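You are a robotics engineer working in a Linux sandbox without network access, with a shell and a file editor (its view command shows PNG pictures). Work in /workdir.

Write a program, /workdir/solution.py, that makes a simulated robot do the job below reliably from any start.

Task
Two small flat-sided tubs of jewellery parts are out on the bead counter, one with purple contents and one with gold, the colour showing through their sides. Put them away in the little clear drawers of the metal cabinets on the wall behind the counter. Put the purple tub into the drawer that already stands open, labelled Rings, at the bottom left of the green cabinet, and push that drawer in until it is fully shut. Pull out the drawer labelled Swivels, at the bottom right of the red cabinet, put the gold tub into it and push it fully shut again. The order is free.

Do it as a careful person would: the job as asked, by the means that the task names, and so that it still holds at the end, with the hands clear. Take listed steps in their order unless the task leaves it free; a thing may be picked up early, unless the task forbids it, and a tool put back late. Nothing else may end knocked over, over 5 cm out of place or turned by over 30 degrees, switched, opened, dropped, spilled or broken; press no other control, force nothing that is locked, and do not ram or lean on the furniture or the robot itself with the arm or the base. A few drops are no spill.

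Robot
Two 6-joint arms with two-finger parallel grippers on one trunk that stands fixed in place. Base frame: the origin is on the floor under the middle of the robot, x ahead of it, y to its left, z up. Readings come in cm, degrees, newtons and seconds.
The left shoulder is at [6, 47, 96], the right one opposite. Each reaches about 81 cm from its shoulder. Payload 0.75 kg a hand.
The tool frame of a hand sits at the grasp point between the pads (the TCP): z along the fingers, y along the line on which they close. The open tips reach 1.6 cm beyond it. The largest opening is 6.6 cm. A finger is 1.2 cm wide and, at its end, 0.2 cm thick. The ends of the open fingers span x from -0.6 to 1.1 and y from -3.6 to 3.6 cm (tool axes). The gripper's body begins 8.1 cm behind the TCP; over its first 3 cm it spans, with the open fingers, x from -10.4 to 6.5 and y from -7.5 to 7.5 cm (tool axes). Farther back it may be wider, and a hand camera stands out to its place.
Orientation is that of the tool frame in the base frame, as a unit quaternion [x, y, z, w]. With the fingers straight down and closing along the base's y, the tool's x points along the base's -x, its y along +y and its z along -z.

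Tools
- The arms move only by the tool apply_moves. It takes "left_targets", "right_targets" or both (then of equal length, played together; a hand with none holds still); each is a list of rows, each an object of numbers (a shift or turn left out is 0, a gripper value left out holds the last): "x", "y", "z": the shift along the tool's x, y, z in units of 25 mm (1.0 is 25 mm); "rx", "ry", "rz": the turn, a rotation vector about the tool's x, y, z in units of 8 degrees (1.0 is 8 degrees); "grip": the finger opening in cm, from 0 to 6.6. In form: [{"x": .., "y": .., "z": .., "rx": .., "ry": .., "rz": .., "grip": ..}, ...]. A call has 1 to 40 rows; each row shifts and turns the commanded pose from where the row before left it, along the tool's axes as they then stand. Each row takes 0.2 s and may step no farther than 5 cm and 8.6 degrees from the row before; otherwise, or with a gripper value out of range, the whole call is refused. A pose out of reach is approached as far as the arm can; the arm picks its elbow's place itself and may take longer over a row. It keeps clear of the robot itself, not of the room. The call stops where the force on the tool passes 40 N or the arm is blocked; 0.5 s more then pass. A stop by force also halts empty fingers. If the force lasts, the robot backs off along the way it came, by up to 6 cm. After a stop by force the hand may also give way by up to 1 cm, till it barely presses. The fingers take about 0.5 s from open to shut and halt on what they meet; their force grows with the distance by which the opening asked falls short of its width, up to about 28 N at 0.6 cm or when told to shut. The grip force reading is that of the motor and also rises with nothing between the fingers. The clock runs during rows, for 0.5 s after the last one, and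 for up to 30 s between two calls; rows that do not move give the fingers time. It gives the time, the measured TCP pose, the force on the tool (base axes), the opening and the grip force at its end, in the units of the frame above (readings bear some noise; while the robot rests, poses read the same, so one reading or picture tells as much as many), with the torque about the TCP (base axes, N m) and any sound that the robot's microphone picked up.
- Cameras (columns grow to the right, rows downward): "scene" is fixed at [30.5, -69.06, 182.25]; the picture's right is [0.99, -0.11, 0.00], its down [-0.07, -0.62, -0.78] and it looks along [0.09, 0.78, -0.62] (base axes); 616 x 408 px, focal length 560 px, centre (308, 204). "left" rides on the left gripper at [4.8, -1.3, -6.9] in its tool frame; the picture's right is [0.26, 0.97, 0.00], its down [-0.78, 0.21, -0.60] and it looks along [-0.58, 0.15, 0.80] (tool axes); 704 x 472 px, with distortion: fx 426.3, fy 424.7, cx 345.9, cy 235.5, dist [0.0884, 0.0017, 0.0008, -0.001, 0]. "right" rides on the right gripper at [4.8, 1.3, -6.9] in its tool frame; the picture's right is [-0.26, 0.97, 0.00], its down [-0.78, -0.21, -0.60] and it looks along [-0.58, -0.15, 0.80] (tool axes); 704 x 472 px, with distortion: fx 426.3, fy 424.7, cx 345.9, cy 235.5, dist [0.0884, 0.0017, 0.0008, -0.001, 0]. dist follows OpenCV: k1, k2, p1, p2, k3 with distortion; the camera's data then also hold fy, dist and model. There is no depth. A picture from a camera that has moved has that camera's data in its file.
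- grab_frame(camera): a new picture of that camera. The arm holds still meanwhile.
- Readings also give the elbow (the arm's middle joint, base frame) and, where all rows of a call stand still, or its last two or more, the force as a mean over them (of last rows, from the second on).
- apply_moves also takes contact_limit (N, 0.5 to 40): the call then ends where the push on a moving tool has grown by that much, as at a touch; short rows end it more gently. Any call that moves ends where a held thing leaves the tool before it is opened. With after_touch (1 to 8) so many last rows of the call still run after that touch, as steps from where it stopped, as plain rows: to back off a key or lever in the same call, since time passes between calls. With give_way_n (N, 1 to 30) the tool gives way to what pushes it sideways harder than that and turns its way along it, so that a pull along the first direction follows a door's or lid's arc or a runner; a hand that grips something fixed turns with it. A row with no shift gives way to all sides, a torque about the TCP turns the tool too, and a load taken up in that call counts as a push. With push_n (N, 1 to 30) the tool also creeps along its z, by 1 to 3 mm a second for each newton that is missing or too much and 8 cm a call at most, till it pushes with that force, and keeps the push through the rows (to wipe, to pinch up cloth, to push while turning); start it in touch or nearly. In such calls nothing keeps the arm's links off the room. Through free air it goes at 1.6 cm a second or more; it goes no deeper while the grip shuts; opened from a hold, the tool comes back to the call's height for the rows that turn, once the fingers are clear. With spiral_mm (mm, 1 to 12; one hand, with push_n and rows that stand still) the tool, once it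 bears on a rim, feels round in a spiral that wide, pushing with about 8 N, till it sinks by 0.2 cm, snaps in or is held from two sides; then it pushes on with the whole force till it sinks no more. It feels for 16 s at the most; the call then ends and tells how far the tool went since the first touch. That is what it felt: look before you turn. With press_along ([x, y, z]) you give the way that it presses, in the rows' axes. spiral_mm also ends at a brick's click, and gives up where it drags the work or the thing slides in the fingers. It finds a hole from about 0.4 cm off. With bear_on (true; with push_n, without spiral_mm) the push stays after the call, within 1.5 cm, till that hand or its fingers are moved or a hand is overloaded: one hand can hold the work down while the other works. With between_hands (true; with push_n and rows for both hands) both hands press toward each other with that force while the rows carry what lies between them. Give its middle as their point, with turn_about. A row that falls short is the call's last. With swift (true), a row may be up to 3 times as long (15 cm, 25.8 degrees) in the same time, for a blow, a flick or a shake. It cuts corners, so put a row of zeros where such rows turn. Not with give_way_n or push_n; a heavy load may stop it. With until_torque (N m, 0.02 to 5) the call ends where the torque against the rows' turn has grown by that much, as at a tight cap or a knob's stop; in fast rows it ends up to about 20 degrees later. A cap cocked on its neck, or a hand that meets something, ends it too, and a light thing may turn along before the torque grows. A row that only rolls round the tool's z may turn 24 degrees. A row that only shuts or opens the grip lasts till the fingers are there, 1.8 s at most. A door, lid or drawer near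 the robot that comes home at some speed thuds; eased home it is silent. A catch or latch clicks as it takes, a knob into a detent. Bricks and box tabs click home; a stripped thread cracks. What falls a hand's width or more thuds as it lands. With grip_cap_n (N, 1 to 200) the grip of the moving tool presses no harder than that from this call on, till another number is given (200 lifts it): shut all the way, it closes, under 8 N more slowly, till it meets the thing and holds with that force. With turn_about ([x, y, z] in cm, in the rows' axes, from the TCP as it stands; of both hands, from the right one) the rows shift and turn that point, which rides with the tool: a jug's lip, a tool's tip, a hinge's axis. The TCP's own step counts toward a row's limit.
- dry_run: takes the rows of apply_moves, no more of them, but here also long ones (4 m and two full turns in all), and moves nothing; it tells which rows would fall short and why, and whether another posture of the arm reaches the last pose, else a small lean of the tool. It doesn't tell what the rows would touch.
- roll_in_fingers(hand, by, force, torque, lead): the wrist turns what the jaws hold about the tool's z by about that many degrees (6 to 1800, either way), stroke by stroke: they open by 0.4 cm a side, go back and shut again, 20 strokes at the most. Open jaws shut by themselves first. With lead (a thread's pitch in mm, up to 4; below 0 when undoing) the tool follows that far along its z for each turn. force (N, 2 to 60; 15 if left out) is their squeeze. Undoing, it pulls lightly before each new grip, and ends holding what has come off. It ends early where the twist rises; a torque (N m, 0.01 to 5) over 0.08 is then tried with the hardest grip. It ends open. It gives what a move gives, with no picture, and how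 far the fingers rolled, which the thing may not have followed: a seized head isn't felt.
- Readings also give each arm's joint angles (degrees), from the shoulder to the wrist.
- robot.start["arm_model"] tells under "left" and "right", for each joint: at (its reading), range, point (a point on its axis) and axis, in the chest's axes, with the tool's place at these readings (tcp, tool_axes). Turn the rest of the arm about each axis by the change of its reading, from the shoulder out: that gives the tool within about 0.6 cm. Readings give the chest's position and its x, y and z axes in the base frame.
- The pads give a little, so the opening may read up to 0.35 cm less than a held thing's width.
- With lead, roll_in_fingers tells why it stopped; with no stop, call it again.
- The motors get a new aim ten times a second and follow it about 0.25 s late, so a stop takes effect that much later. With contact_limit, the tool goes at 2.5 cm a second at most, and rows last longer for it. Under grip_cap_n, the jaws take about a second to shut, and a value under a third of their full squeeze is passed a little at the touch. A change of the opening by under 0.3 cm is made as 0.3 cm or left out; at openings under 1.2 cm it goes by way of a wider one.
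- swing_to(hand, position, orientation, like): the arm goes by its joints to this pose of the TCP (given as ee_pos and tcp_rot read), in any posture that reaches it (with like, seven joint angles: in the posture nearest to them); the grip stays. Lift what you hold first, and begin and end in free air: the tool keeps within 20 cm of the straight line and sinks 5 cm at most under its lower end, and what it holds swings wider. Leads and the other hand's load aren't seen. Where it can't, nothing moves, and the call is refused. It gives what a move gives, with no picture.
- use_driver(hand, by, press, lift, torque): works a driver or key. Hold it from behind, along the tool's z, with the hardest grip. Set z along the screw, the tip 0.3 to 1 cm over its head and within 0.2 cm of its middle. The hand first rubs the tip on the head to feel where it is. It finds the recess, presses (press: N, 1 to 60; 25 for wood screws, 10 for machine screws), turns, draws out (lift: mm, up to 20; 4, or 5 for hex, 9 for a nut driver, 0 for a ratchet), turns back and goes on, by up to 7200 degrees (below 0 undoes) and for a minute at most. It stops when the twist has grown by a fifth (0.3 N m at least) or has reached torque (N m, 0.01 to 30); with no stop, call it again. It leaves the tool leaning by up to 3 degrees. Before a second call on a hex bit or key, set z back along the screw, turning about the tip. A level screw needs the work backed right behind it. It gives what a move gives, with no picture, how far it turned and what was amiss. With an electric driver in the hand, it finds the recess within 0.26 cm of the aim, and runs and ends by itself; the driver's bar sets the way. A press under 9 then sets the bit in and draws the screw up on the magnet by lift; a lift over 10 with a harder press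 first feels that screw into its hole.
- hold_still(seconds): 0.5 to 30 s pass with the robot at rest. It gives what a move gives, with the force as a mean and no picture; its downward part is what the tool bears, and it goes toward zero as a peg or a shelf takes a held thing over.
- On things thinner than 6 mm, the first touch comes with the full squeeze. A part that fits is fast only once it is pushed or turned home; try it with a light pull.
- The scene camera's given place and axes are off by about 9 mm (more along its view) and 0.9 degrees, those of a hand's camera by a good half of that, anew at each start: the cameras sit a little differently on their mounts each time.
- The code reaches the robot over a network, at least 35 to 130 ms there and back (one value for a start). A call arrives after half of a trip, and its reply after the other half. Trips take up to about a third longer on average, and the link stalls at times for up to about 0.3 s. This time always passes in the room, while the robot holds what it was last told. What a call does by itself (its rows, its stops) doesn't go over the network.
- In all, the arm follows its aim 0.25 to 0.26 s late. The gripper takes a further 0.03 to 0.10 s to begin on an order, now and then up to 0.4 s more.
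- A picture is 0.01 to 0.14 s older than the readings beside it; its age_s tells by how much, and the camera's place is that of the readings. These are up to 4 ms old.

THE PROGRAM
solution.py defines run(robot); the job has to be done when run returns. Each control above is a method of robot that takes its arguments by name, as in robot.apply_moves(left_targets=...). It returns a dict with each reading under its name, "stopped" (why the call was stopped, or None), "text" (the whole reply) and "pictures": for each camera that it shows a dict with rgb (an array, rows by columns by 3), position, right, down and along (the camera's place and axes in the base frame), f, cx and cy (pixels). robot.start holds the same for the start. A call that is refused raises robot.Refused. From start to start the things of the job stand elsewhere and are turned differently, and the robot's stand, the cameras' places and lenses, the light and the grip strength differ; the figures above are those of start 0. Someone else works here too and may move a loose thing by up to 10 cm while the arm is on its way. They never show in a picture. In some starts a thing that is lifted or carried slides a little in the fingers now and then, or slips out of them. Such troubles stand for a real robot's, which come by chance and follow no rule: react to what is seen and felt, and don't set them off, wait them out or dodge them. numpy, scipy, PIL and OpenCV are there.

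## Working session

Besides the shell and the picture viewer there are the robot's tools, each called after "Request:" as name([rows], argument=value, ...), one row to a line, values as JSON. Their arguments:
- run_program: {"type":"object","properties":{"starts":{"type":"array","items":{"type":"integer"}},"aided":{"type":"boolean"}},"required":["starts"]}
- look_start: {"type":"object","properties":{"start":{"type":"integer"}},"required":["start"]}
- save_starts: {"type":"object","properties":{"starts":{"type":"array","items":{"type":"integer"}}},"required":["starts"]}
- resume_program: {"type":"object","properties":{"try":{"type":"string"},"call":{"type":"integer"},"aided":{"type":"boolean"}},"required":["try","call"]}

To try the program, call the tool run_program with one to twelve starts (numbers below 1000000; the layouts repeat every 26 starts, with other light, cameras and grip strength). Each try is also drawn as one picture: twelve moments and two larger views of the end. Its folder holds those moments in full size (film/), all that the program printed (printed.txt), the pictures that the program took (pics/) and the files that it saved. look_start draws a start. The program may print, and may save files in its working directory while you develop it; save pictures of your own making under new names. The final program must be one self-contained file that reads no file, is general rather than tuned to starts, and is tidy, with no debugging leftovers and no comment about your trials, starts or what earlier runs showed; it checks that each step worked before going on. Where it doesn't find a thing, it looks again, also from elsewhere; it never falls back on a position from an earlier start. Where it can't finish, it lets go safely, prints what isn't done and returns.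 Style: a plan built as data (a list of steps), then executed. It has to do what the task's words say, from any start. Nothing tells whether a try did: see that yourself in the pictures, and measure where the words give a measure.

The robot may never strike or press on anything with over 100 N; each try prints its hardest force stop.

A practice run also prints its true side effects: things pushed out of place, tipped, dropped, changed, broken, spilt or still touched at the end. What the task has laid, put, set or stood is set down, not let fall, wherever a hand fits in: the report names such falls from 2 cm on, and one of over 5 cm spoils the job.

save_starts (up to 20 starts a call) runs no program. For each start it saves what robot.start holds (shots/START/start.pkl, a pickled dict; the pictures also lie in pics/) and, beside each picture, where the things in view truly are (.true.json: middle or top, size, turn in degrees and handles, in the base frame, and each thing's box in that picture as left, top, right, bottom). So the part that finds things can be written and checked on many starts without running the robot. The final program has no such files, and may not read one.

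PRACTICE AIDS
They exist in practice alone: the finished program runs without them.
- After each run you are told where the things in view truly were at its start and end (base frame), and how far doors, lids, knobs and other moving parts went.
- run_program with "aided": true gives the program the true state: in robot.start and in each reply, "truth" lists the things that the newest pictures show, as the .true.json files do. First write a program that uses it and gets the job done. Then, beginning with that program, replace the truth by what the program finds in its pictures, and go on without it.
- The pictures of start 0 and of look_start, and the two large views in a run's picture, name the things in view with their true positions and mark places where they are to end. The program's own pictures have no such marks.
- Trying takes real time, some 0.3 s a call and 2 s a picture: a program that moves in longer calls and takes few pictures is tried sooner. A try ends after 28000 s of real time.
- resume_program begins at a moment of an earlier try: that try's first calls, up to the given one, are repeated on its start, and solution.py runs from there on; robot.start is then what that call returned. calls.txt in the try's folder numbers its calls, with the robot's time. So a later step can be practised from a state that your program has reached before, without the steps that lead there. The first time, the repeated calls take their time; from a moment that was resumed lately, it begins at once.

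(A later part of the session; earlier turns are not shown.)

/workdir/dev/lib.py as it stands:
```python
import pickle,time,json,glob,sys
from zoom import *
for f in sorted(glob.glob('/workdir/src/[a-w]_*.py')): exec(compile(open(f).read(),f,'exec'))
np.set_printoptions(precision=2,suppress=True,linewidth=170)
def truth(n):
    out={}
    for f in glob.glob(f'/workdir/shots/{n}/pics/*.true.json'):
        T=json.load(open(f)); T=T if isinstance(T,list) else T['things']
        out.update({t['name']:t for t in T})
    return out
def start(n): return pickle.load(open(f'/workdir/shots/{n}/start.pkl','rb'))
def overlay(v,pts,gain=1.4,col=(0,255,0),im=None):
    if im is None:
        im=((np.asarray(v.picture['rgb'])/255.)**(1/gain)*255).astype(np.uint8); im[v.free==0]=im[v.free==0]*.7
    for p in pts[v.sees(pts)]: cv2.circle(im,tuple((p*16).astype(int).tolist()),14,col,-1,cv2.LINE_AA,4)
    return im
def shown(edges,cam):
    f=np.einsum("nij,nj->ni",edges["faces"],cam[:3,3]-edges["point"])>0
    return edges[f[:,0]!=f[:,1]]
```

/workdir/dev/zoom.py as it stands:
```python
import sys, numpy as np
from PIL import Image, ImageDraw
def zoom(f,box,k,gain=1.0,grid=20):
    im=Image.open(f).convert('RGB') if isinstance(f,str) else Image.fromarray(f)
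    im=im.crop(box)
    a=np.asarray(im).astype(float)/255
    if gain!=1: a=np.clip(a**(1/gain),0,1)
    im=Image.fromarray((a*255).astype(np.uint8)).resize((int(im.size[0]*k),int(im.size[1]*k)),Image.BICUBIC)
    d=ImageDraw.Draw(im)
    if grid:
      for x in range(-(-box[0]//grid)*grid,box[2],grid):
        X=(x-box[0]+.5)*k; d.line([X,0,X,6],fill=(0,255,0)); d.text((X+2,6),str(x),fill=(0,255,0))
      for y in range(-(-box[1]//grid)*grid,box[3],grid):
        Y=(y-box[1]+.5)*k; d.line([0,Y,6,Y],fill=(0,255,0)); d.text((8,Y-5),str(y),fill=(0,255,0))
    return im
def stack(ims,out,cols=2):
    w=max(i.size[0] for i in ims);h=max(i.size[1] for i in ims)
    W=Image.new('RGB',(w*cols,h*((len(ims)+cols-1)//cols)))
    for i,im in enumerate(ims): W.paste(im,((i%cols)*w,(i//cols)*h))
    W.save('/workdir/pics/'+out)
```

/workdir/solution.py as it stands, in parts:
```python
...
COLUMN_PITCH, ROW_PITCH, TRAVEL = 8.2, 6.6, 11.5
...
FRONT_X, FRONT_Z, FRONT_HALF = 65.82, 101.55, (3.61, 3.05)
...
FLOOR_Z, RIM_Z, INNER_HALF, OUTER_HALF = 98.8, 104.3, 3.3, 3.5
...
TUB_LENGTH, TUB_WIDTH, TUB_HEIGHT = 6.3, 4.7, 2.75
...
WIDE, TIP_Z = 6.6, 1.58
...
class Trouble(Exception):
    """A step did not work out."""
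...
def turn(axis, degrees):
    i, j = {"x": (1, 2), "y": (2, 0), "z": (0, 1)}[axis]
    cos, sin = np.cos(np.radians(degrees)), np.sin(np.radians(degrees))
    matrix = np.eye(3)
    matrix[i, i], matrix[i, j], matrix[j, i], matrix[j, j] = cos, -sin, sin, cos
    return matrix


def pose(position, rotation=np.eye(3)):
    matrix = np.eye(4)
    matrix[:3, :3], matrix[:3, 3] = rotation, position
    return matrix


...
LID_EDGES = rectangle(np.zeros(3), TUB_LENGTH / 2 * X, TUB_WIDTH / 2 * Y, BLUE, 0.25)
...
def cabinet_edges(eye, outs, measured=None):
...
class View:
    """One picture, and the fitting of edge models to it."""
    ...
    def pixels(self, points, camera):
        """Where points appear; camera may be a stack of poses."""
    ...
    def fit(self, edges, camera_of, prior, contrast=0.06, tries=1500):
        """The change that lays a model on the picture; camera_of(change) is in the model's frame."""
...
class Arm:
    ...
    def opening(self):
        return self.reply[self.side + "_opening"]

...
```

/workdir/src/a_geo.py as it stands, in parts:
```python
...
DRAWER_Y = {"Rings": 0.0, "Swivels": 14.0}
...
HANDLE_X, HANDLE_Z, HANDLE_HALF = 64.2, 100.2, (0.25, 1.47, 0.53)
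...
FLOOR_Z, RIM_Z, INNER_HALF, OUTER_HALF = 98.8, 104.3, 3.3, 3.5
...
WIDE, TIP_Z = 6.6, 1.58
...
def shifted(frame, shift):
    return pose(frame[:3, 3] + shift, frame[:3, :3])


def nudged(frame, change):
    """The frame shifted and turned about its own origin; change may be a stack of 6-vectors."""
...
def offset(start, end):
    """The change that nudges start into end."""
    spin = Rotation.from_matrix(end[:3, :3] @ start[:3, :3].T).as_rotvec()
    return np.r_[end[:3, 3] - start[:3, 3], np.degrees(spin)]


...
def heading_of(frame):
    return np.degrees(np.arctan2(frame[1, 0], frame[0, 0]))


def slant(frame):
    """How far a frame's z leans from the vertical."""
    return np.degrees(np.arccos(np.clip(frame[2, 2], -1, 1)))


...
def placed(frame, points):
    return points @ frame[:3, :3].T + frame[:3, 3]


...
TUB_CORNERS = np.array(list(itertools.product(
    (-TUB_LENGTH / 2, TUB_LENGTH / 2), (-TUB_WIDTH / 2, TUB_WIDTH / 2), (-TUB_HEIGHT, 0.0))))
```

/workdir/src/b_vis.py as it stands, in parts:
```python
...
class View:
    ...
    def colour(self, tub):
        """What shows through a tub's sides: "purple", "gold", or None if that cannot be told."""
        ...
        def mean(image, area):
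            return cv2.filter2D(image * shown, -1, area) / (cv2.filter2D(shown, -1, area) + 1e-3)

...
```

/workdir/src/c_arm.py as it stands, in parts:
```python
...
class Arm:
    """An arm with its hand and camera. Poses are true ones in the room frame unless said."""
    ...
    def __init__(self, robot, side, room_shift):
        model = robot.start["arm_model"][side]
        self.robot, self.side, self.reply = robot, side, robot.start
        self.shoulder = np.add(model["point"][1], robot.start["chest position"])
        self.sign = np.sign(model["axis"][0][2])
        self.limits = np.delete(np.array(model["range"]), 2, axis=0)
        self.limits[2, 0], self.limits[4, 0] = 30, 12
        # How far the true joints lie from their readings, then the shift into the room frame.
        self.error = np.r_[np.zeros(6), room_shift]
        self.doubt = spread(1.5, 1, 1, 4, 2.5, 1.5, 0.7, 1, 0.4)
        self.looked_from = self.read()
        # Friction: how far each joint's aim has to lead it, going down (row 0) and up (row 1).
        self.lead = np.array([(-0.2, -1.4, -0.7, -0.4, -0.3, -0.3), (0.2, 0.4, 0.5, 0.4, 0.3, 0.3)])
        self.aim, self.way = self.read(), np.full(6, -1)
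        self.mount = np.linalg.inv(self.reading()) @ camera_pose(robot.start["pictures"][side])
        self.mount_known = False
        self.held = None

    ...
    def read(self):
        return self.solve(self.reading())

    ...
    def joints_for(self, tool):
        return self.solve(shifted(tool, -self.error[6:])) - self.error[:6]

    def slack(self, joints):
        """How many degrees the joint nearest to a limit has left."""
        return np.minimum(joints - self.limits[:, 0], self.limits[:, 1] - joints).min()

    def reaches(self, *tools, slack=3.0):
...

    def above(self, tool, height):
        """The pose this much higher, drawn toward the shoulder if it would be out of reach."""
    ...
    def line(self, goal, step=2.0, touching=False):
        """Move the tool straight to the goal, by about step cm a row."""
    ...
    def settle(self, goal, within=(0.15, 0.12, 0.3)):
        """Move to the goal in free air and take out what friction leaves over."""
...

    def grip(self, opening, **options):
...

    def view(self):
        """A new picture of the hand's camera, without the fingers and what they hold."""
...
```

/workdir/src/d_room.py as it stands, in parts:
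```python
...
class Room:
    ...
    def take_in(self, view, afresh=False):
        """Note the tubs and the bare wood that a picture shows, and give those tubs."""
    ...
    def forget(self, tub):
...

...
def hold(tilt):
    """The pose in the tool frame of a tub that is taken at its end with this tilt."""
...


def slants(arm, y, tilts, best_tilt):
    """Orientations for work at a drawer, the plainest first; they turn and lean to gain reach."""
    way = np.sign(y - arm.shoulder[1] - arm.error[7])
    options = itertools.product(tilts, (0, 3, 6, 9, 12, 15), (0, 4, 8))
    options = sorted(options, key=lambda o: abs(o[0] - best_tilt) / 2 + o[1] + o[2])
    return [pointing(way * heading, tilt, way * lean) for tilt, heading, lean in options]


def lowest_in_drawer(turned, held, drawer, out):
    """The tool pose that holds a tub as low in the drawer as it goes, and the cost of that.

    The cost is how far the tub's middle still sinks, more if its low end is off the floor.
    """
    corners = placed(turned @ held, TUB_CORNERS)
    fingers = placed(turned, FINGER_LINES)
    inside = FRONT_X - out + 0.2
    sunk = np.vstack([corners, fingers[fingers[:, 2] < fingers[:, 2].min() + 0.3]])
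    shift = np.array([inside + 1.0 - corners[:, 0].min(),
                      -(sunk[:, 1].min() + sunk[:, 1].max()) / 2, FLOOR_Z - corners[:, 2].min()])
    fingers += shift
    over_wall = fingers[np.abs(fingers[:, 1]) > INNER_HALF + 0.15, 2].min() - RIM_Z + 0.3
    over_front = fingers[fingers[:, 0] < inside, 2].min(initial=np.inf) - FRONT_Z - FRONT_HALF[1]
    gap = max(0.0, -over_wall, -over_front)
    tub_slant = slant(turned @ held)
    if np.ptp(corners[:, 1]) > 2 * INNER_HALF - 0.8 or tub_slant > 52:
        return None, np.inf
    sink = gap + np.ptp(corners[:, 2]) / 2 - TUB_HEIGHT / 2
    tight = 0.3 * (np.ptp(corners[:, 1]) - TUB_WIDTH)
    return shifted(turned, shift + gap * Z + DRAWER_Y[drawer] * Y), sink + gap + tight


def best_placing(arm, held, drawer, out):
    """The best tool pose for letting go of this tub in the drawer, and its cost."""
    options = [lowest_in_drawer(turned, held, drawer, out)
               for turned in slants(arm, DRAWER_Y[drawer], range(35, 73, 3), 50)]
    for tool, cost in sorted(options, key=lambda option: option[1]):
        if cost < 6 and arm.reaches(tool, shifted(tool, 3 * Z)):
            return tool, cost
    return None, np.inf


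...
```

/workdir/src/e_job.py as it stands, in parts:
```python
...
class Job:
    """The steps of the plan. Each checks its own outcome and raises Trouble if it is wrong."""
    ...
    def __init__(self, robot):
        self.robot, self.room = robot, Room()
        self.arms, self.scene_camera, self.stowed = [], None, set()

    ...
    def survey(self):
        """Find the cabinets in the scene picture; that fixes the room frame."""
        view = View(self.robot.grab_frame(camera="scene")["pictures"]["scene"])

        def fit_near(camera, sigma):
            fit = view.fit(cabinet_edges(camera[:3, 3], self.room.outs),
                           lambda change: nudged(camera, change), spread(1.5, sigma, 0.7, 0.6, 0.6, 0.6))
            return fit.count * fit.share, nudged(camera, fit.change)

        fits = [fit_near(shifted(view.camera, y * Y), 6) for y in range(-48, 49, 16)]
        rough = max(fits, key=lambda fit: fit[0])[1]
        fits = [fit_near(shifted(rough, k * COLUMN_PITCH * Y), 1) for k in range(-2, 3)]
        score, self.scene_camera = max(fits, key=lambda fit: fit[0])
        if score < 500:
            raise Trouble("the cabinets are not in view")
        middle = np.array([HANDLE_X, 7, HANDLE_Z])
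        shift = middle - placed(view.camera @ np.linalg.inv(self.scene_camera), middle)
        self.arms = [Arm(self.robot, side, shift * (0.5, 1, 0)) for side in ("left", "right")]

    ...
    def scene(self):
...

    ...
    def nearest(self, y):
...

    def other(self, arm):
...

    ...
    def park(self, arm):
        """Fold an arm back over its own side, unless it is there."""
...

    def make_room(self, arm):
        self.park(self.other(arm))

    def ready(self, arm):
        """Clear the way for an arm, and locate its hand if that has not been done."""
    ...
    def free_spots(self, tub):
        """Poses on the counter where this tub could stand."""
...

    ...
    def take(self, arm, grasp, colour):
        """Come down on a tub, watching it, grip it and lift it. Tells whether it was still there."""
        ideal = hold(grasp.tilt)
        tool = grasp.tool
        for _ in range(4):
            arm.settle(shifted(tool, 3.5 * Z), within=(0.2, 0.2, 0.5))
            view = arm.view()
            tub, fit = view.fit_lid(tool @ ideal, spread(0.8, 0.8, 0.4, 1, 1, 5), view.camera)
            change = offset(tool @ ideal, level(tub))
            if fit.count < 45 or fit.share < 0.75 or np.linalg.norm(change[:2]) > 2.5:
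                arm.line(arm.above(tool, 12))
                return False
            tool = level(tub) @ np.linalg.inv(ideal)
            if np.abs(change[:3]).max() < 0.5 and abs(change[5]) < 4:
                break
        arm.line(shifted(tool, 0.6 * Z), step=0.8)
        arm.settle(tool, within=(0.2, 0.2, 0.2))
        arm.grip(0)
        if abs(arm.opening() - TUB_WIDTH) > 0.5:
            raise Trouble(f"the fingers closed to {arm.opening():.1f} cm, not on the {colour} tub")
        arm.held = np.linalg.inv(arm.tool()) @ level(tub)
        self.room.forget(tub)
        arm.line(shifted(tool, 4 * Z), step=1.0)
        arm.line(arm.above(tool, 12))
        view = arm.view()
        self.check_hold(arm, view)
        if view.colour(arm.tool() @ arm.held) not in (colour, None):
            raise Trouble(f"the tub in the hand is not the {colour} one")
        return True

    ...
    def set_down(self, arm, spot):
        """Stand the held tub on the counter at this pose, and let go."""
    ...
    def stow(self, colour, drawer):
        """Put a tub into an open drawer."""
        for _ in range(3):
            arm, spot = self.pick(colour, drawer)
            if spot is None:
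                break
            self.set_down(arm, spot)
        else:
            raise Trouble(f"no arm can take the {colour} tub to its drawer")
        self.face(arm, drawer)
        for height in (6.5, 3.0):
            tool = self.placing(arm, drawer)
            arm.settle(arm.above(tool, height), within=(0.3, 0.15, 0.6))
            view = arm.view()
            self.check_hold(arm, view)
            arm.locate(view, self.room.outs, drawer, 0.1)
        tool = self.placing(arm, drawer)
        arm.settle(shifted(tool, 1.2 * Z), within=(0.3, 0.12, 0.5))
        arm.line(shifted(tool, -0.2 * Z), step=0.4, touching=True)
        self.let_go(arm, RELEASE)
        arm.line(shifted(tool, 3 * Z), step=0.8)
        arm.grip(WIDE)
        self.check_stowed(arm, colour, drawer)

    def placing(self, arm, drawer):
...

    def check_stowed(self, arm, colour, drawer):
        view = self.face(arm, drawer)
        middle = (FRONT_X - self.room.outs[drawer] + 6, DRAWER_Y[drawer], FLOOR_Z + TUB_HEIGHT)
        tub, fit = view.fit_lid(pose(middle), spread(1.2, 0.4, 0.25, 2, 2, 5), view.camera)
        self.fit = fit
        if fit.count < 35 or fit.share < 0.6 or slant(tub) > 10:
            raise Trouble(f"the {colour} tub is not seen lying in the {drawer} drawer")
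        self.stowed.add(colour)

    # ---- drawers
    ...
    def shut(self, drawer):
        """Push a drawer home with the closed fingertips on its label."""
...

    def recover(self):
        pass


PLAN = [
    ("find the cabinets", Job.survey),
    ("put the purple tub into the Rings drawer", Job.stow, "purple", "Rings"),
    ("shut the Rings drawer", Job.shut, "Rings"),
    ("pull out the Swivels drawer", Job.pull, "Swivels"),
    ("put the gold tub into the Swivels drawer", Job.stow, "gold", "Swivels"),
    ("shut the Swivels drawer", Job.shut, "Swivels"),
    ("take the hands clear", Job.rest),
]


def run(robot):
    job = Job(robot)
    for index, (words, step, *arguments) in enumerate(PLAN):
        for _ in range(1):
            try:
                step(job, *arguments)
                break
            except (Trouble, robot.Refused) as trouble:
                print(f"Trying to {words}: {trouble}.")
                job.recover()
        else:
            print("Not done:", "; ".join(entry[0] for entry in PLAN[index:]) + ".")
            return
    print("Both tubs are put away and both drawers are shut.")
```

```bash
cd /workdir/src; python - <<'E'
s=open('d_room.py').read()
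s=s.replace("options = itertools.product(tilts, (0, 3, 6, 9, 12, 15), (0, 4, 8))","options = itertools.product(tilts, range(0, 19, 3), (0, 4, 8, 12))")
s=s.replace('''def best_placing(arm, held, drawer, out):''','''def over_drawer(arm, tool, height):
    """A placing pose raised by this much, and tilted further if it would be out of reach."""
    for extra in np.linspace(0, 3 * height, 10):
        higher = nudged(tool, (-0.06 * extra, 0, height, 0, -extra, 0))
        if arm.reaches(higher):
            break
    return higher


def best_placing(arm, held, drawer, out):''')
s=s.replace("range(35, 73, 3), 50)]","range(44, 78, 3), 50)]")
s=s.replace("if cost < 6 and arm.reaches(tool, shifted(tool, 3 * Z)):","if cost < 7 and arm.reaches(tool):")
s=s.replace("inside + 1.0 - corners","inside + 0.8 - corners")
s=s.replace('''    return shifted(turned, shift + gap * Z + DRAWER_Y[drawer] * Y), sink + gap + tight''','''    steep = 0.03 * max(0, tub_slant - 44)
    return shifted(turned, shift + gap * Z + DRAWER_Y[drawer] * Y), sink + gap + tight + steep''')
open('d_room.py','w').write(s)
s=open('c_arm.py').read()
s=s.replace("self.limits[2, 0], self.limits[4, 0] = 30, 12","self.limits[2, 0], self.limits[4, 0] = 26, 12")
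open('c_arm.py','w').write(s)
s=open('e_job.py').read()
s=s.replace('''        middle = np.array([HANDLE_X, 7, HANDLE_Z])
        shift = middle - placed(view.camera @ np.linalg.inv(self.scene_camera), middle)
''','''        shift = offset(view.camera, self.scene_camera)[:3]
''')
s=s.replace("arm.settle(arm.above(tool, height), within=(0.3, 0.15, 0.6))","arm.settle(over_drawer(arm, tool, height), within=(0.3, 0.15, 0.6))")
s=s.replace("arm.settle(shifted(tool, 1.2 * Z), within=(0.3, 0.12, 0.5))","arm.settle(over_drawer(arm, tool, 1.2), within=(0.3, 0.12, 0.5))")
s=s.replace('''        arm.line(shifted(tool, 3 * Z), step=0.8)
        arm.grip(WIDE)''','''        arm.line(shifted(tool, 3 * Z - 1.5 * X), step=0.8)
        arm.grip(WIDE)''')
open('e_job.py','w').write(s)
E
cd ../dev; cat > t5.py <<'E'
from lib import *
class R:
    def __init__(s,S): s.start=S
for lat in (20,34,40,43,44,45,46,47,48,49):
    a=Arm(R(start(0)),'left',(lat-47)*Y); o=f'{lat}: '
    for al in (0,10,20,30):
        tool,c=best_placing(a,hold(al),'Rings',11.4)
        if tool is None: o+='| - '; continue
        C=placed(tool@hold(al),TUB_CORNERS)
        o+=f'| a{al} c{c:.1f} th{slant(tool@hold(al)):.0f} yaw{heading_of(tool):.0f} w{np.ptp(C[:,1]):.1f} gap{C[:,2].min()-FLOOR_Z:.1f} sink{C[:,2].mean()-FLOOR_Z-1.325:.1f} s{a.slack(a.joints_for(over_drawer(a,tool,6.5))):.0f} '
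    print(o)
E
python t5.py
```

```text
20: | a0 c1.8 th44 yaw0 w4.7 gap0.0 sink1.8 s29 | a10 c2.3 th43 yaw0 w4.7 gap0.3 sink2.0 s31 | a20 c3.0 th42 yaw0 w4.7 gap0.6 sink2.4 s22 | a30 c3.7 th38 yaw0 w4.7 gap1.0 sink2.7 s19 
34: | a0 c1.8 th44 yaw0 w4.7 gap0.0 sink1.8 s9 | a10 c2.3 th43 yaw0 w4.7 gap0.3 sink2.0 s26 | a20 c3.0 th42 yaw0 w4.7 gap0.6 sink2.4 s37 | a30 c3.7 th38 yaw0 w4.7 gap1.0 sink2.7 s35 
40: | a0 c1.9 th44 yaw-3 w5.0 gap0.0 sink1.8 s9 | a10 c2.3 th43 yaw0 w4.7 gap0.3 sink2.0 s9 | a20 c3.0 th42 yaw0 w4.7 gap0.6 sink2.4 s16 | a30 c3.7 th38 yaw0 w4.7 gap1.0 sink2.7 s24 
43: | a0 c2.3 th50 yaw-6 w5.3 gap0.0 sink1.9 s4 | a10 c2.4 th46 yaw0 w4.7 gap0.2 sink2.1 s7 | a20 c3.0 th42 yaw0 w4.7 gap0.6 sink2.4 s8 | a30 c3.7 th38 yaw0 w4.7 gap1.0 sink2.7 s9 
44: | a0 c2.4 th50 yaw-9 w5.6 gap0.0 sink1.9 s7 | a10 c2.4 th43 yaw2 w5.0 gap0.2 sink2.1 s7 | a20 c3.0 th42 yaw0 w4.7 gap0.6 sink2.4 s6 | a30 c3.7 th38 yaw0 w4.7 gap1.0 sink2.7 s7 
45: | a0 c2.6 th50 yaw-7 w5.6 gap0.0 sink2.1 s8 | a10 c2.6 th49 yaw-3 w5.0 gap0.2 sink2.1 s5 | a20 c3.0 th42 yaw0 w4.7 gap0.6 sink2.4 s8 | a30 c3.7 th38 yaw0 w4.7 gap1.0 sink2.7 s3 
46: | a0 c3.0 th50 yaw-6 w5.6 gap0.1 sink2.4 s9 | a10 c2.7 th49 yaw-6 w5.3 gap0.2 sink2.1 s3 | a20 c3.1 th42 yaw4 w5.0 gap0.6 sink2.5 s6 | a30 c3.7 th38 yaw0 w4.7 gap1.0 sink2.7 s5 
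47: | a0 c3.4 th51 yaw-4 w5.6 gap0.3 sink2.6 s8 | a10 c2.8 th49 yaw-2 w5.4 gap0.2 sink2.3 s8 | a20 c3.2 th45 yaw3 w5.1 gap0.5 sink2.5 s6 | a30 c3.8 th41 yaw0 w4.7 gap1.0 sink2.8 s6 
48: | - | a10 c3.0 th49 yaw-5 w5.7 gap0.2 sink2.3 s6 | a20 c3.4 th45 yaw-3 w5.7 gap0.5 sink2.5 s4 | a30 c4.3 th38 yaw1 w5.5 gap1.1 sink2.9 s6 
49: | - | a10 c3.7 th50 yaw4 w5.4 gap0.5 sink2.8 s7 | a20 c3.8 th48 yaw-2 w5.7 gap0.7 sink2.7 s6 | a30 c4.6 th41 yaw-1 w5.8 gap1.2 sink3.1 s4 
```

```bash
cd /workdir/src; python - <<'E'
s=open('e_job.py').read()
s=s.replace('''    def recover(self):
        pass
''','''    def recover(self):
        """After a trouble, stand a held tub on the counter and take the working hand back."""
        arm = self.working
        if arm is None:
            return
        if arm.held is not None and abs(arm.opening() - TUB_WIDTH) < 0.6:
            arm.line(arm.above(arm.tool(), max(1.0, RIM_Z + 8 - arm.tool()[2, 3])))
            self.set_down(arm, self.spot_for_held(arm))
            return
        in_drawer = arm.tool()[0, 3] > FRONT_X - TRAVEL - 3
        arm.held = None
        arm.grip(RELEASE if in_drawer else WIDE, grip_cap_n=200)
        if in_drawer:
            arm.line(shifted(arm.tool(), 2.5 * Z - 2.5 * X), step=1.0)
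        arm.line(arm.above(arm.tool(), 5), step=1.0)
        arm.grip(WIDE)

    def spot_for_held(self, arm):
        """A free place where this arm can stand the tub that it holds."""
        self.room.take_in(self.scene())
        lifted = arm.tool() @ arm.held
        spots = [spot @ pose(np.zeros(3), turn("z", end))
                 for spot in self.free_spots(lifted) for end in (0, 180)]
        tools = [(spot, spot @ np.linalg.inv(arm.held)) for spot in spots]
        tools = [(spot, tool) for spot, tool in tools if arm.reaches(tool, arm.above(tool, 12), slack=8)]
        if not tools:
            raise Trouble("there is no free place for the tub")
        return min(tools, key=lambda pair: np.abs(arm.joints_for(pair[1]) - arm.read()).sum())[0]
''')
s=s.replace("self.arms, self.scene_camera, self.stowed = [], None, set()","self.arms, self.working, self.scene_camera = [], None, None\n        self.lifted, self.stowed = set(), set()")
s=s.replace('''        self.park(self.other(arm))
''','''        self.park(self.other(arm))
        self.working = arm
''')
s=s.replace('''        self.room.forget(tub)
        arm.line(shifted(tool, 4 * Z), step=1.0)''','''        self.room.forget(tub)
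        self.lifted.add(colour)
        arm.line(shifted(tool, 4 * Z), step=1.0)''')
s=s.replace('''        """Put a tub into an open drawer."""
''','''        """Put a tub into an open drawer."""
        if colour in self.lifted and self.lies_in(self.nearest(DRAWER_Y[drawer]), drawer):
            return self.stowed.add(colour)
''')
s=s.replace('''        self.check_stowed(arm, colour, drawer)
''','''        if not self.lies_in(arm, drawer):
            raise Trouble(f"the {colour} tub is not seen lying in the {drawer} drawer")
        self.stowed.add(colour)
''')
s=s.replace('''    def check_stowed(self, arm, colour, drawer):
''','''    def lies_in(self, arm, drawer):
        """Whether a tub lies flat in an open drawer."""
''')
s=s.replace('''        if fit.count < 35 or fit.share < 0.6 or slant(tub) > 10:
            raise Trouble(f"the {colour} tub is not seen lying in the {drawer} drawer")
        self.stowed.add(colour)
''','''        return fit.count > 35 and fit.share > 0.6 and slant(tub) < 10
''')
i=s.index('def run(robot)')
s=s[:i]+'''def carry_out(job, words, step, *arguments):
    """Run one step of the plan, trying again after a trouble. Tells whether it is done."""
    for _ in range(TRIES):
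        try:
            step(job, *arguments)
            return True
        except (Trouble, job.robot.Refused) as trouble:
            print(f"Trying to {words}: {trouble}.")
        for _ in range(2):
            try:
                job.recover()
                break
            except (Trouble, job.robot.Refused) as trouble:
                print(f"Letting go and backing off: {trouble}.")
    return False


def run(robot):
    job = Job(robot)
    for index, entry in enumerate(PLAN):
        if not carry_out(job, *entry):
            print("Not done:", "; ".join(words for words, *_ in PLAN[index:]) + ".")
            return
    print("Both tubs are put away and both drawers are shut.")
'''
s=s.replace("\nPLAN = [","\nTRIES = 4\nPLAN = [")
open('e_job.py','w').write(s)
E
cat > z_dev.py <<'E'


# ======== development harness
import pickle, time, functools, traceback
np.set_printoptions(precision=2, suppress=True, linewidth=200)
LOG, OUT, DEPTH, ROBOT = [], open("dev.txt", "w"), [0], [None]
def say(*a): print(" " * DEPTH[0], *a, file=OUT, flush=True)
def brief(T): return f"{T[:3,3]} h{heading_of(T):.0f} s{slant(T):.0f}"
def wrap(cls, name, after=None, enter=False):
    f = getattr(cls, name)
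    @functools.wraps(f)
    def g(self, *a, **k):
        if enter: say(">", name, *[x.side if isinstance(x, Arm) else x for x in a if isinstance(x, (str, Arm))]); DEPTH[0] += 1
        before = self.tool() if isinstance(self, Arm) else None
        try: r = f(self, *a, **k)
        except Trouble as e:
            if enter: say("! ", e)
            raise
        finally:
            if enter: DEPTH[0] -= 1
        if after: after(self, r, before, *a, **k)
        return r
    setattr(cls, name, g); return g
def a_view(s, v, b):
    v.index = len(LOG); LOG.append(dict(pic=v.picture, tool=s.tool(), mount=s.mount, op=s.opening(), held=s.held, side=s.side, outs=None, tub=None))
def a_locate(s, r, b, v, outs, drawer=None, unsure=0):
    LOG[v.index].update(tool=s.tool(), outs=dict(outs, **({drawer: r} if drawer and r is not None else {})))
    say(f"#{v.index} t{s.reply['t']:.0f} locate {drawer} {r if r is None else round(r,2)} n{s.fit.count} {s.fit.share:.2f} corr {offset(b, s.tool())}")
def a_held(s, r, b, v, guess):
    LOG[v.index].update(held=r if r is not None else guess)
    say(f"#{v.index} held n{s.fit.count} {s.fit.share:.2f} change {s.fit.change} op {s.opening()}")
def a_lid(s, r, b, guess, prior, camera):
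    if not IN[0] and camera is s.camera:
        if hasattr(s, "index"): LOG[s.index].update(tub=r[0])
        say(f"#{getattr(s,'index','')} lid n{r[1].count} {r[1].share:.2f} change {r[1].change} at {brief(r[0])}")
IN = [0]
_tubs = View.tubs
def tubs(s):
    IN[0] = 1; r = _tubs(s); IN[0] = 0
    if not hasattr(s, "index"): s.index = len(LOG); LOG.append(dict(pic=s.picture, tool=s.camera, mount=np.eye(4), op=None, held=None, side="scene", outs=None, tub=None))
    say(f"#{s.index} {LOG[s.index]['side']} tubs", *[f"{brief(t)} {s.colour(t)}" for t in r]); return r
View.tubs = tubs
wrap(Arm, "view", a_view); wrap(Arm, "locate", a_locate); wrap(Arm, "held_tub", a_held); wrap(View, "fit_lid", a_lid)
wrap(Arm, "settle", lambda s, r, b, goal, **k: say(f"settle miss {offset(s.tool(), goal)}") if np.abs(offset(s.tool(), goal)[:3]).max() > .25 else None)
wrap(Arm, "line", lambda s, r, b, goal, step=0, touching=False: touching and say(f"touch miss {offset(s.tool(), goal)} F {s.reply[s.side+'_wrist_force']} tip {placed(s.tool(), np.array([0,0,TIP_Z]))}" + (f" tub {brief(s.tool() @ s.held)} low {placed(s.tool() @ s.held, TUB_CORNERS)[:,2].min():.2f}" if s.held is not None else "")))
wrap(Arm, "grip", lambda s, r, b, o, **k: o < 6 and say(f"grip {o} -> {s.opening()} {s.reply[s.side+'_grip_force']}N moved {offset(b, s.tool())[:3]}", *[l for l in s.reply['text'].splitlines() if 'sound' in l or 'heard' in l]))
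wrap(Job, "choose", lambda s, r, b, *a: say(f"choose {r[0].arm.side} tilt {r[0].tilt} h{heading_of(r[0].tool):.0f} cost {r[0].cost:.2f}", "" if r[1] is None else "STAGE " + brief(r[1])))
for n in ("find", "take", "set_down", "recover", "lies_in"): wrap(Job, n, enter=True)
PLAN = [(w, wrap(Job, f.__name__, enter=True), *a) for w, f, *a in PLAN]
_run = run
def run(robot):
    try: _run(robot)
    finally:
        for e in LOG:
            e["pic"] = dict(e["pic"], rgb=cv2.imencode(".png", np.asarray(e["pic"]["rgb"]))[1])
        pickle.dump(LOG, open("log.pkl", "wb"))
E
cat > ../mk.sh <<'E'
#!/bin/bash
cd /workdir; if [ "$1" = final ]; then cat src/[a-w]_*.py > solution.py; else cat src/[a-w]_*.py src/z_dev.py $1 > solution.py; fi; python -m py_compile solution.py
E
chmod +x ../mk.sh; ../mk.sh
cat > ../dev/v4.py <<'E'
from lib import *
def load(run):
    L=pickle.load(open(glob.glob(f'/workdir/runs/{run}/log.pkl')[0],'rb'))
    for e in L: e['pic']['rgb']=cv2.imdecode(e['pic']['rgb'],1)
    return L
if __name__=='__main__':
    L=load(sys.argv[1]); ims=[]; k=float(sys.argv[3]) if len(sys.argv)>3 else .75
    for i in map(int,sys.argv[2].split(',')):
        e=L[i]; v=View(e['pic']); cam=e['tool']@e['mount']; im=overlay(v,np.zeros((0,2)))
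        if e['outs']: overlay(v,v.pixels(shown(cabinet_edges(cam[:3,3],e['outs']),cam)['point'],cam),im=im)
        if e['held'] is not None: overlay(v,v.pixels(placed(e['held'],LID_EDGES['point']),e['mount']),col=(255,0,0),im=im)
        if e['tub'] is not None: overlay(v,v.pixels(placed(e['tub'],LID_EDGES['point']),cam),col=(0,0,255),im=im)
        im=Image.fromarray(im); ims.append(im.resize((int(im.size[0]*k),int(im.size[1]*k)),Image.LANCZOS))
    stack(ims,'m.png',min(len(ims),2 if k>.7 else 3))
E
```

```text
(no output)
```

Request:
run_program(starts=[1,9])

```text
start 1: the program ran to its end; ended at 250 s after 152 calls; force stops 2, the hardest at 40 N; side effects: none; picture: runs/010_start1/film.png
truly, at the start (base frame, cm): rings tub middle [32.5, -21.7, 87.4], turned 173.0 degrees; rings compartment top [59.6, -22.8, 98.8], turned -90.0 degrees; rings drawer middle [61.4, -22.8, 100.4], slid to 11.5 (shut 0.0, open 11.5); swivels drawer middle [72.9, -8.8, 100.4], slid to 0.0 (shut 0.0, open 11.5); swivels tub middle [28.0, -12.3, 87.4], turned -165.0 degrees; spare jar cap middle [38.0, 51.0, 94.1], turned -90.0 degrees; glass gravel jar cap middle [38.0, 63.0, 94.1], turned -90.0 degrees; spare jar middle [38.0, 51.0, 90.2], turned -90.0 degrees; glass gravel jar middle [38.0, 63.0, 90.2], turned -90.0 degrees; sequin bowl middle [41.6, 33.0, 88.8], turned 0.0 degrees; measuring jug middle [51.5, 65.0, 93.2], turned 0.0 degrees; bead jar cap middle [38.0, 75.0, 94.1], turned -90.0 degrees; kettle lid middle [41.1, -53.5, 107.5], turned to -0.0 degrees (shut 0.0, open 82.0); bead jar middle [38.0, 75.0, 90.2], turned -90.0 degrees; sequin spoon middle [39.6, 19.0, 86.7], turned 0.0 degrees; suckers tub middle [70.1, -22.8, 126.7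], turned -95.0 degrees
truly, at the end (base frame, cm): rings tub middle [70.9, -22.9, 100.3], turned -95.0 degrees; rings drawer middle [72.9, -22.8, 100.4], slid to -0.0 (shut 0.0, open 11.5); swivels drawer middle [72.9, -8.8, 100.4], slid to -0.0 (shut 0.0, open 11.5); swivels tub middle [70.5, -8.7, 100.3], turned -86.0 degrees; kettle lid middle [41.1, -53.5, 107.5], turned to -0.0 degrees (shut 0.0, open 82.0); spare jar cap middle [38.0, 51.0, 94.1], turned -90.0 degrees; glass gravel jar cap middle [38.0, 63.0, 94.1], turned -90.0 degrees; spare jar middle [38.0, 51.0, 90.2], turned -90.0 degrees; kettle middle [41.0, -56.3, 97.4], turned -90.0 degrees; glass gravel jar middle [38.0, 63.0, 90.2], turned -90.0 degrees; sequin bowl middle [41.6, 33.0, 88.8], turned 0.0 degrees; kettle base middle [41.0, -53.2, 87.1], turned -90.0 degrees; measuring jug middle [51.5, 65.0, 93.2], turned 0.0 degrees; bead jar cap middle [38.0, 75.0, 94.1], turned -90.0 degrees; flowers tub middle [70.1, -47.4, 120.1], turned -90.0 degrees; paws tub middle [70.1, -47.4, 126.7], turned -91.0 degrees
truly, parts that move: rings drawer slides from 0 (shut) to 115 (open) mm: 115 at the start, -0 to 115 on the way, -0 at the end; swivels drawer slides from 0 (shut) to 115 (open) mm: 0 at the start, 0 to 115 on the way, -0 at the end; kettle lid turns from 0 (shut) to 82 (open) degrees: -0 at the start, -0 to -0 on the way, -0 at the end; snow drawer slides from 0 (shut) to 115 (open) mm: -0 at the start, -0 to -0 on the way, -0 at the end; wax drawer slides from 0 (shut) to 115 (open) mm: 0 at the start, 0 to 0 on the way, 0 at the end; crowns drawer slides from 0 (shut) to 115 (open) mm: 0 at the start, 0 to 0 on the way, 0 at the end; suns drawer slides from 0 (shut) to 115 (open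) mm: 0 at the start, 0 to 0 on the way, 0 at the end; labels drawer slides from 0 (shut) to 115 (open) mm: 0 at the start, 0 to 0 on the way, 0 at the end
Trying to put the gold tub into the Swivels drawer: the right arm stopped in row 2 (right hand): the force on the tool passed its limit at 40 N (the readings are from after the stop); the commanded pose is now the measured one.
Trying to shut the Swivels drawer: the right arm stopped in row 6 (right hand): the force on the tool passed its limit at 40 N (the readings are from after the stop); the commanded pose is now the measured one.
Both tubs are put away and both drawers are shut.

start 9: the program ran to its end; ended at 186 s after 127 calls; force stops 1, the hardest at 40 N; side effects: none; picture: runs/010_start9/film.png
truly, at the start (base frame, cm): rings tub middle [41.2, -3.5, 87.4], turned -92.0 degrees; rings drawer middle [61.4, 2.2, 100.4], slid to 11.5 (shut 0.0, open 11.5); swivels drawer middle [72.9, 16.2, 100.4], slid to 0.0 (shut 0.0, open 11.5); swivels tub middle [32.9, 10.1, 87.4], turned 137.0 degrees; swivels compartment top [71.1, 16.2, 98.8], turned -90.0 degrees; kettle lid middle [41.1, -28.5, 107.5], turned to -0.0 degrees (shut 0.0, open 82.0); kettle middle [41.0, -31.3, 97.4], turned -90.0 degrees; kettle switch middle [31.3, -33.7, 89.8], turned to 0.0 degrees (shut 0.0, open 14.0); portion cup middle [41.8, 34.0, 89.3], turned 0.0 degrees; sequin spoon middle [41.8, 44.0, 86.7], turned 0.0 degrees; sequin bowl middle [43.8, 58.0, 88.8], turned 0.0 degrees; kettle base middle [41.0, -28.2, 87.1], turned -90.0 degrees; portion cup middle [41.8, 25.0, 89.3], turned 0.0 degrees; spare jar cap middle [38.0, 76.0, 94.1], turned -90.0 degrees; spare jar middle [38.0, 76.0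, 90.2], turned -90.0 degrees; chains tub middle [70.1, 40.8, 113.5], turned -92.0 degrees
truly, at the end (base frame, cm): rings tub middle [71.8, 2.6, 100.3], turned -92.0 degrees; rings drawer middle [72.9, 2.2, 100.4], slid to -0.0 (shut 0.0, open 11.5); swivels drawer middle [72.9, 16.2, 100.4], slid to -0.0 (shut 0.0, open 11.5); swivels tub middle [70.3, 16.2, 100.3], turned 87.0 degrees; swivels compartment top [71.1, 16.2, 98.8], turned -90.0 degrees; kettle lid middle [41.1, -28.5, 107.5], turned to -0.0 degrees (shut 0.0, open 82.0); kettle middle [41.0, -31.3, 97.4], turned -90.0 degrees; kettle switch middle [31.3, -33.7, 89.8], turned to 0.0 degrees (shut 0.0, open 14.0); kettle base middle [41.0, -28.2, 87.1], turned -90.0 degrees; portion cup middle [41.8, 34.0, 89.3], turned 0.0 degrees; chains tub middle [70.1, 40.8, 113.5], turned -92.0 degrees; nibs tub middle [70.1, 32.6, 126.7], turned -88.0 degrees; portion cup middle [41.8, 25.0, 89.3], turned 0.0 degrees; tubes drawer middle [72.9, 40.8, 120.2], slid to -0.0 (shut 0.0, open 11.5); cords tub middle [70.1, 32.6, 113.5], turned -94.0 degrees; seals tub middle [70.1, -38.8, 113.5], turned -87.0 degrees
truly, parts that move: rings drawer slides from 0 (shut) to 115 (open) mm: 115 at the start, -0 to 115 on the way, -0 at the end; swivels drawer slides from 0 (shut) to 115 (open) mm: 0 at the start, 0 to 115 on the way, -0 at the end; kettle lid turns from 0 (shut) to 82 (open) degrees: -0 at the start, -0 to -0 on the way, -0 at the end; kettle switch turns from 0 (shut) to 14 (open) degrees: 0 at the start, 0 to 0 on the way, 0 at the end; snow drawer slides from 0 (shut) to 115 (open) mm: -0 at the start, -0 to -0 on the way, -0 at the end; wax drawer slides from 0 (shut) to 115 (open) mm: 0 at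 the start, 0 to 0 on the way, 0 at the end; crowns drawer slides from 0 (shut) to 115 (open) mm: 0 at the start, 0 to 0 on the way, 0 at the end; suns drawer slides from 0 (shut) to 115 (open) mm: 0 at the start, 0 to 0 on the way, 0 at the end
Trying to shut the Rings drawer: the left arm stopped in row 6 (left hand): the force on the tool passed its limit at 40 N (the readings are from after the stop); the commanded pose is now the measured one.
Both tubs are put away and both drawers are shut.
```

```bash
cd /workdir; cut -c1-190 runs/010_start1/dev.txt; echo; grep -v "locate\|held n" runs/010_start9/dev.txt | cut -c1-190
```

```text
 > survey
 > stow purple Rings
  > find purple
   #0 scene tubs [28.02 10.33 88.64] h105 s0 gold [32.48  0.81 88.82] h83 s0 purple
  choose right tilt 0 h-97 cost 0.09 
  #1 t22 locate Rings 11.48 n432 0.69 corr [ 0.75  0.02 -0.03 -3.21  0.48  0.39]
  #2 right tubs [27.91 10.13 88.74] h105 s0 gold [32.42  0.89 88.51] h83 s0 purple
  choose right tilt 0 h-97 cost 0.02 
  > take right purple
   #3 lid n86 1.00 change [ 0.01 -0.07  0.11  0.61  0.27 -0.47] at [32.43  0.83 88.63] h-98 s1
   grip 0 -> 4.59 23.8N moved [-0.01  0.06  0.21]
   #4 held n67 0.96 change [-0.1  -0.   -0.1  -0.35 -1.31 -0.4 ] op 4.59
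  #5 t47 locate Rings 11.48 n368 0.72 corr [ 0.01  0.04 -0.01 -0.02 -0.04  0.11]
  #6 held n62 0.89 change [-0.05  0.01  0.07  0.15 -2.28  0.29] op 4.59
  #6 t51 locate Rings 11.49 n235 0.71 corr [-0.22 -0.02 -0.04 -0.    0.17 -0.08]
  settle miss [ 0.09 -0.01  0.39  0.03 -0.11 -0.05]
  #7 held n67 0.96 change [ 0.06  0.   -0.03 -0.22  2.08  0.02] op 4.59
  #7 t53 locate Rings 11.39 n106 0.46 corr [-0.05 -0.08  0.06 -0.18 -0.14  0.07]
  touch miss [-0.07 -0.06 -0.24 -0.37  0.21  0.12] F [7.4, 4.9, 10.0] tip [ 59.58   0.07 103.4 ] tub [ 57.77   0.11 102.92] h-1 s43 low 98.82
  grip 5.2 -> 5.17 0.0N moved [ 0.14 -0.26  0.07]
  > lies_in right Rings
   #8 t63 locate Rings 11.4 n473 0.71 corr [ 0.26  0.08 -0.    0.36  0.12 -0.12]
   #8 lid n85 0.99 change [-0.81 -0.06 -0.14 -0.94 -1.26 -5.63] at [ 59.6   -0.06 101.31] h-6 s2
 > shut Rings
  #9 t65 locate Rings 11.41 n462 0.71 corr [-0.    0.02 -0.02 -0.02  0.09 -0.01]
  grip 0 -> 0.0 18.9N moved [-0.05 -0.04  0.02]
  touch miss [ 0.16 -0.09  0.11 -0.48 -0.92  0.3 ] F [-32.4, -16.7, -2.5] tip [ 65.37   0.09 102.  ]
  #10 t78 locate Rings 0.0 n141 0.69 corr [-0.04  0.11  0.02 -0.25  0.    0.09]
 > pull Swivels
  #11 t83 locate Swivels 0.0 n528 0.77 corr [ 0.02 -0.13  0.11  0.56 -0.01 -0.19]
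  grip 4.8 -> 4.76 0.1N moved [-0.    0.09  0.09]
  #12 t88 locate Swivels 0.03 n145 0.70 corr [-0.03  0.14 -0.02  0.01  0.11  0.28]
  #13 t92 locate None 0.0 n75 0.64 corr [ 0.02 -0.03 -0.05 -0.08  0.06 -0.03]
  grip 0 -> 2.99 14.8N moved [-0.05  0.14 -0.04]
  touch miss [-0.03  0.1   0.14  0.06 -0.4  -0.17] F [15.1, 17.8, 0.6] tip [53.4  13.9  99.29]
  grip 4.8 -> 4.79 0.0N moved [-0.28  0.27 -0.07]
  #14 t105 locate Swivels 11.29 n499 0.72 corr [ 0.09 -0.09  0.16  0.11 -0.11 -0.33]
 > stow gold Swivels
  > stow gold Swivels
   > find gold
    #15 scene tubs [28.01 10.29 88.68] h103 s0 gold
   choose right tilt 0 h-77 cost 0.06 
   #16 right tubs [27.95 10.13 88.59] h105 s0 gold
   choose right tilt 0 h-75 cost 0.02 
   > take right gold
    settle miss [-0.06 -0.07 -0.5  -0.89  0.61  0.91]
    #17 lid n86 1.00 change [ 0.04 -0.    0.12  0.69  0.63 -0.18] at [28.   10.13 88.71] h-76 s1
    grip 0 -> 4.59 24.1N moved [-0.   -0.02 -0.04]
    #18 held n65 0.92 change [-0.03 -0.11 -0.01 -0.9  -1.01 -0.83] op 4.59
   #19 t130 locate Swivels 11.29 n343 0.72 corr [ 0.03  0.04 -0.   -0.19 -0.13  0.19]
   #20 held n64 0.90 change [ 0.02 -0.03 -0.03 -0.05  0.58  0.02] op 4.59
   #20 t134 locate Swivels 11.27 n267 0.63 corr [-0.22 -0.14 -0.13  0.23  0.17 -0.19]
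   settle miss [ 0.26 -0.07 -0.04  0.04  0.05  0.2 ]
   #21 held n68 0.94 change [-0.06  0.    0.09 -0.26 -0.88 -0.03] op 4.59
   #21 t136 locate Swivels 11.28 n156 0.56 corr [-0.02  0.03 -0.02 -0.03  0.04  0.15]
   !  the right arm stopped in row 2 (right hand): the force on the tool passed its limit at 40 N (the readings are from after the stop); the commanded pose is now the measured one
  !  the right arm stopped in row 2 (right hand): the force on the tool passed its limit at 40 N (the readings are from after the stop); the commanded pose is now the measured one
 > recover
  #22 scene tubs
  > set_down right
   #23 held n71 1.00 change [ 0.02 -0.01 -0.03  0.08  0.36 -0.06] op 4.59
   touch miss [-0.16  0.02 -0.27 -0.08  0.29  0.43] F [9.9, 9.6, 14.4] tip [42.07 11.96 87.41] tub [40.16 11.99 88.41] h-0 s0 low 85.74
 > stow gold Swivels
  > stow gold Swivels
   > lies_in right Swivels
    #24 t158 locate Swivels 11.49 n494 0.72 corr [ 0.16  0.1   0.11 -0.08 -0.04  0.06]
    #24 lid n40 0.47 change [ 2.12 -1.71  0.2  -0.15 -0.35 -0.24] at [ 62.45  12.29 101.65] h-0 s0
   > find gold
    #25 scene tubs [40.31 12.18 88.51] h0 s0 gold
   choose right tilt 0 h0 cost 0.06 
   #26 right tubs [40.43 12.15 88.46] h0 s0 gold
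   choose right tilt 0 h0 cost 0.02 
   > take right gold
    #27 lid n86 1.00 change [-0.07 -0.04  0.13 -0.34  1.02 -0.09] at [40.36 12.11 88.59] h0 s1
    grip 0 -> 4.59 24.1N moved [-0.02 -0.02 -0.13]
    #28 held n65 0.93 change [-0.09 -0.06  0.01 -0.09 -2.38 -0.33] op 4.59
   #29 t186 locate Swivels 11.49 n351 0.72 corr [-0.02  0.02 -0.05 -0.11 -0.    0.11]
   settle miss [-0.19  0.    0.45 -0.04 -0.02  0.34]
   #30 held n59 0.84 change [-0.15 -0.01  0.15 -0.18  4.95  0.36] op 4.59
   #30 t190 locate Swivels 11.45 n264 0.63 corr [-0.11 -0.14 -0.24 -0.06 -0.09 -0.12]
   settle miss [-0.06 -0.14  0.29 -0.1  -0.17 -0.07]
   #31 held n66 0.93 change [-0.07  0.01  0.11 -0.11 -0.95  0.02] op 4.59
   #31 t193 locate Swivels 11.43 n148 0.52 corr [ 0.    0.03  0.08  0.11 -0.06  0.07]
   touch miss [-0.31  0.04 -0.04  0.5   0.57  0.03] F [24.4, 25.1, 11.1] tip [ 59.76  13.95 103.58] tub [ 57.87  13.96 102.76] h1 s46 low 98.61
   grip 5.2 -> 5.17 0.1N moved [ 0.03 -0.02 -0.26]
   > lies_in right Swivels
    #32 t205 locate Swivels 11.3 n522 0.72 corr [ 0.13 -0.01  0.14  0.    0.05 -0.1 ]
    #32 lid n86 1.00 change [-1.08  0.1  -0.18 -0.36 -1.24  3.86] at [ 59.44  14.1  101.27] h4 s1
 > shut Swivels
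  > shut Swivels
   #33 t207 locate Swivels 11.29 n496 0.72 corr [-0.    0.03 -0.    0.03  0.1   0.04]
   grip 0 -> 0.0 16.8N moved [-0.01 -0.02  0.03]
   touch miss [ 0.14 -0.04 -0.06  0.23 -0.06  0.3 ] F [-28.1, -25.2, -4.8] tip [ 65.39  14.03 102.19]
   #34 t220 locate Swivels 0.21 n146 0.74 corr [-0.08  0.11  0.07  0.12  0.07  0.13]
   !  the right arm stopped in row 6 (right hand): the force on the tool passed its limit at 40 N (the readings are from after the stop); the commanded pose is now the measured one
  !  the right arm stopped in row 6 (right hand): the force on the tool passed its limit at 40 N (the readings are from after the stop); the commanded pose is now the measured one
 > recover
  grip 5.2 -> 5.24 0.1N moved [-0.06 -0.31 -0.03]
 > shut Swivels
  > shut Swivels
   #35 t232 locate Swivels 0.0 n509 0.76 corr [ 0.07 -0.09 -0.05 -0.09 -0.22 -0.04]
   grip 0 -> 0.0 16.6N moved [-0.16 -0.03  0.08]
   settle miss [-0.3  -0.04  0.13  0.32 -0.13 -0.77]
   touch miss [ 0.18 -0.22  0.15  0.17 -0.46 -0.35] F [-25.4, -23.5, -4.7] tip [ 65.35  14.22 101.97]
   #36 t243 locate Swivels 0.01 n144 0.71 corr [-0.03  0.11  0.01  0.2   0.07  0.03]
 > rest

 > survey
 > stow purple Rings
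  > find purple
   #0 scene tubs [40.99 -5.37 88.88] h-3 s0 purple [32.84  8.06 88.57] h47 s0 gold
  choose left tilt 20 h-3 cost 0.12 
  #2 left tubs [41.13 -5.64 88.73] h-3 s0 None
  choose left tilt 38 h-3 cost 0.03 STAGE [30.   -4.   88.65] h0 s0
  #3 left tubs [41.12 -5.69 88.76] h-2 s0 None
  choose left tilt 25 h-2 cost 0.01 
  #4 left tubs [41.12 -5.58 88.65] h-2 s0 None
  choose left tilt 25 h-2 cost 0.01 
  > take left purple
   #5 lid n86 1.00 change [ 0.12 -0.21  0.1   0.13  0.2  -0.01] at [41.24 -5.8  88.75] h-2 s0
   grip 0 -> 4.58 33.2N moved [ 0.   -0.02 -0.12]
  settle miss [-0.21  0.14  0.52  0.22 -0.52  0.2 ]
  touch miss [-0.08 -0.1  -0.24  0.14  0.11 -0.18] F [14.6, -21.9, 1.1] tip [ 59.86   0.1  104.01] tub [ 57.78   0.08 103.84] h-1 s42 low 99.72
  grip 5.2 -> 5.18 0.1N moved [0.01 0.01 0.  ]
  > lies_in left Rings
   #10 lid n86 1.00 change [ 0.05  0.39 -0.06 -0.   -1.12 -1.93] at [ 60.39   0.39 101.39] h-2 s1
 > shut Rings
  grip 0 -> 0.0 23.4N moved [-0.02 -0.04 -0.02]
  settle miss [-0.18 -0.22 -0.26  0.18  0.19  0.24]
  touch miss [ 0.07  0.19  0.32 -0.21 -0.45 -0.23] F [-25.3, 27.6, -0.9] tip [ 65.64  -0.13 101.71]
  !  the left arm stopped in row 6 (left hand): the force on the tool passed its limit at 40 N (the readings are from after the stop); the commanded pose is now the measured one
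 > recover
  grip 5.2 -> 5.16 0.1N moved [-0.41 -0.58 -0.08]
 > shut Rings
  grip 0 -> 0.0 23.7N moved [-0.08  0.07  0.05]
  touch miss [ 0.15  0.17  0.15  0.08 -0.28  0.01] F [-28.1, 28.3, -1.7] tip [ 65.52  -0.09 101.9 ]
 > pull Swivels
  grip 4.8 -> 4.8 0.1N moved [-0.05  0.17 -0.05]
  grip 0 -> 2.98 13.3N moved [ 0.02 -0.07 -0.03]
  touch miss [-0.01 -0.04  0.14 -0.42 -0.36 -0.07] F [14.0, -12.1, -0.8] tip [53.39 14.05 99.3 ]
  grip 4.8 -> 4.78 0.1N moved [-0.12  0.03 -0.14]
 > stow gold Swivels
  > stow gold Swivels
   > find gold
    #19 scene tubs
    #20 left tubs [32.93  8.09 88.64] h47 s0 None
   choose left tilt 0 h47 cost 0.06 
   #21 left tubs [32.99  8.3  88.5 ] h47 s0 gold
   choose left tilt 0 h47 cost 0.02 
   > take left gold
    #22 lid n86 1.00 change [ 0.   -0.01  0.01 -0.12  0.68  0.27] at [32.99  8.29 88.51] h47 s1
    grip 0 -> 4.58 33.0N moved [-0.07 -0.12 -0.  ]
   settle miss [-0.03  0.14  0.29  0.29 -0.46  0.11]
   settle miss [-0.26 -0.07  0.52 -0.13 -0.13 -0.04]
   touch miss [ 0.03  0.   -0.22  0.1   0.17  0.21] F [19.2, -16.2, 3.5] tip [ 59.56  13.99 103.34] tub [ 57.66  13.97 102.93] h-1 s43 low 98.82
   grip 5.2 -> 5.18 0.1N moved [-0.02 -0.04  0.26]
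   > lies_in left Swivels
    #27 lid n86 1.00 change [-1.4  -0.04 -0.09  0.25 -1.13 -3.25] at [ 58.92  13.96 101.36] h-3 s1
 > shut Swivels
  > shut Swivels
   grip 0 -> 0.0 24.5N moved [0.06 0.12 0.08]
   touch miss [ 0.17 -0.05  0.16  0.24 -0.37 -0.17] F [-22.9, 17.0, -3.7] tip [ 65.36  14.05 101.96]
 > rest
```

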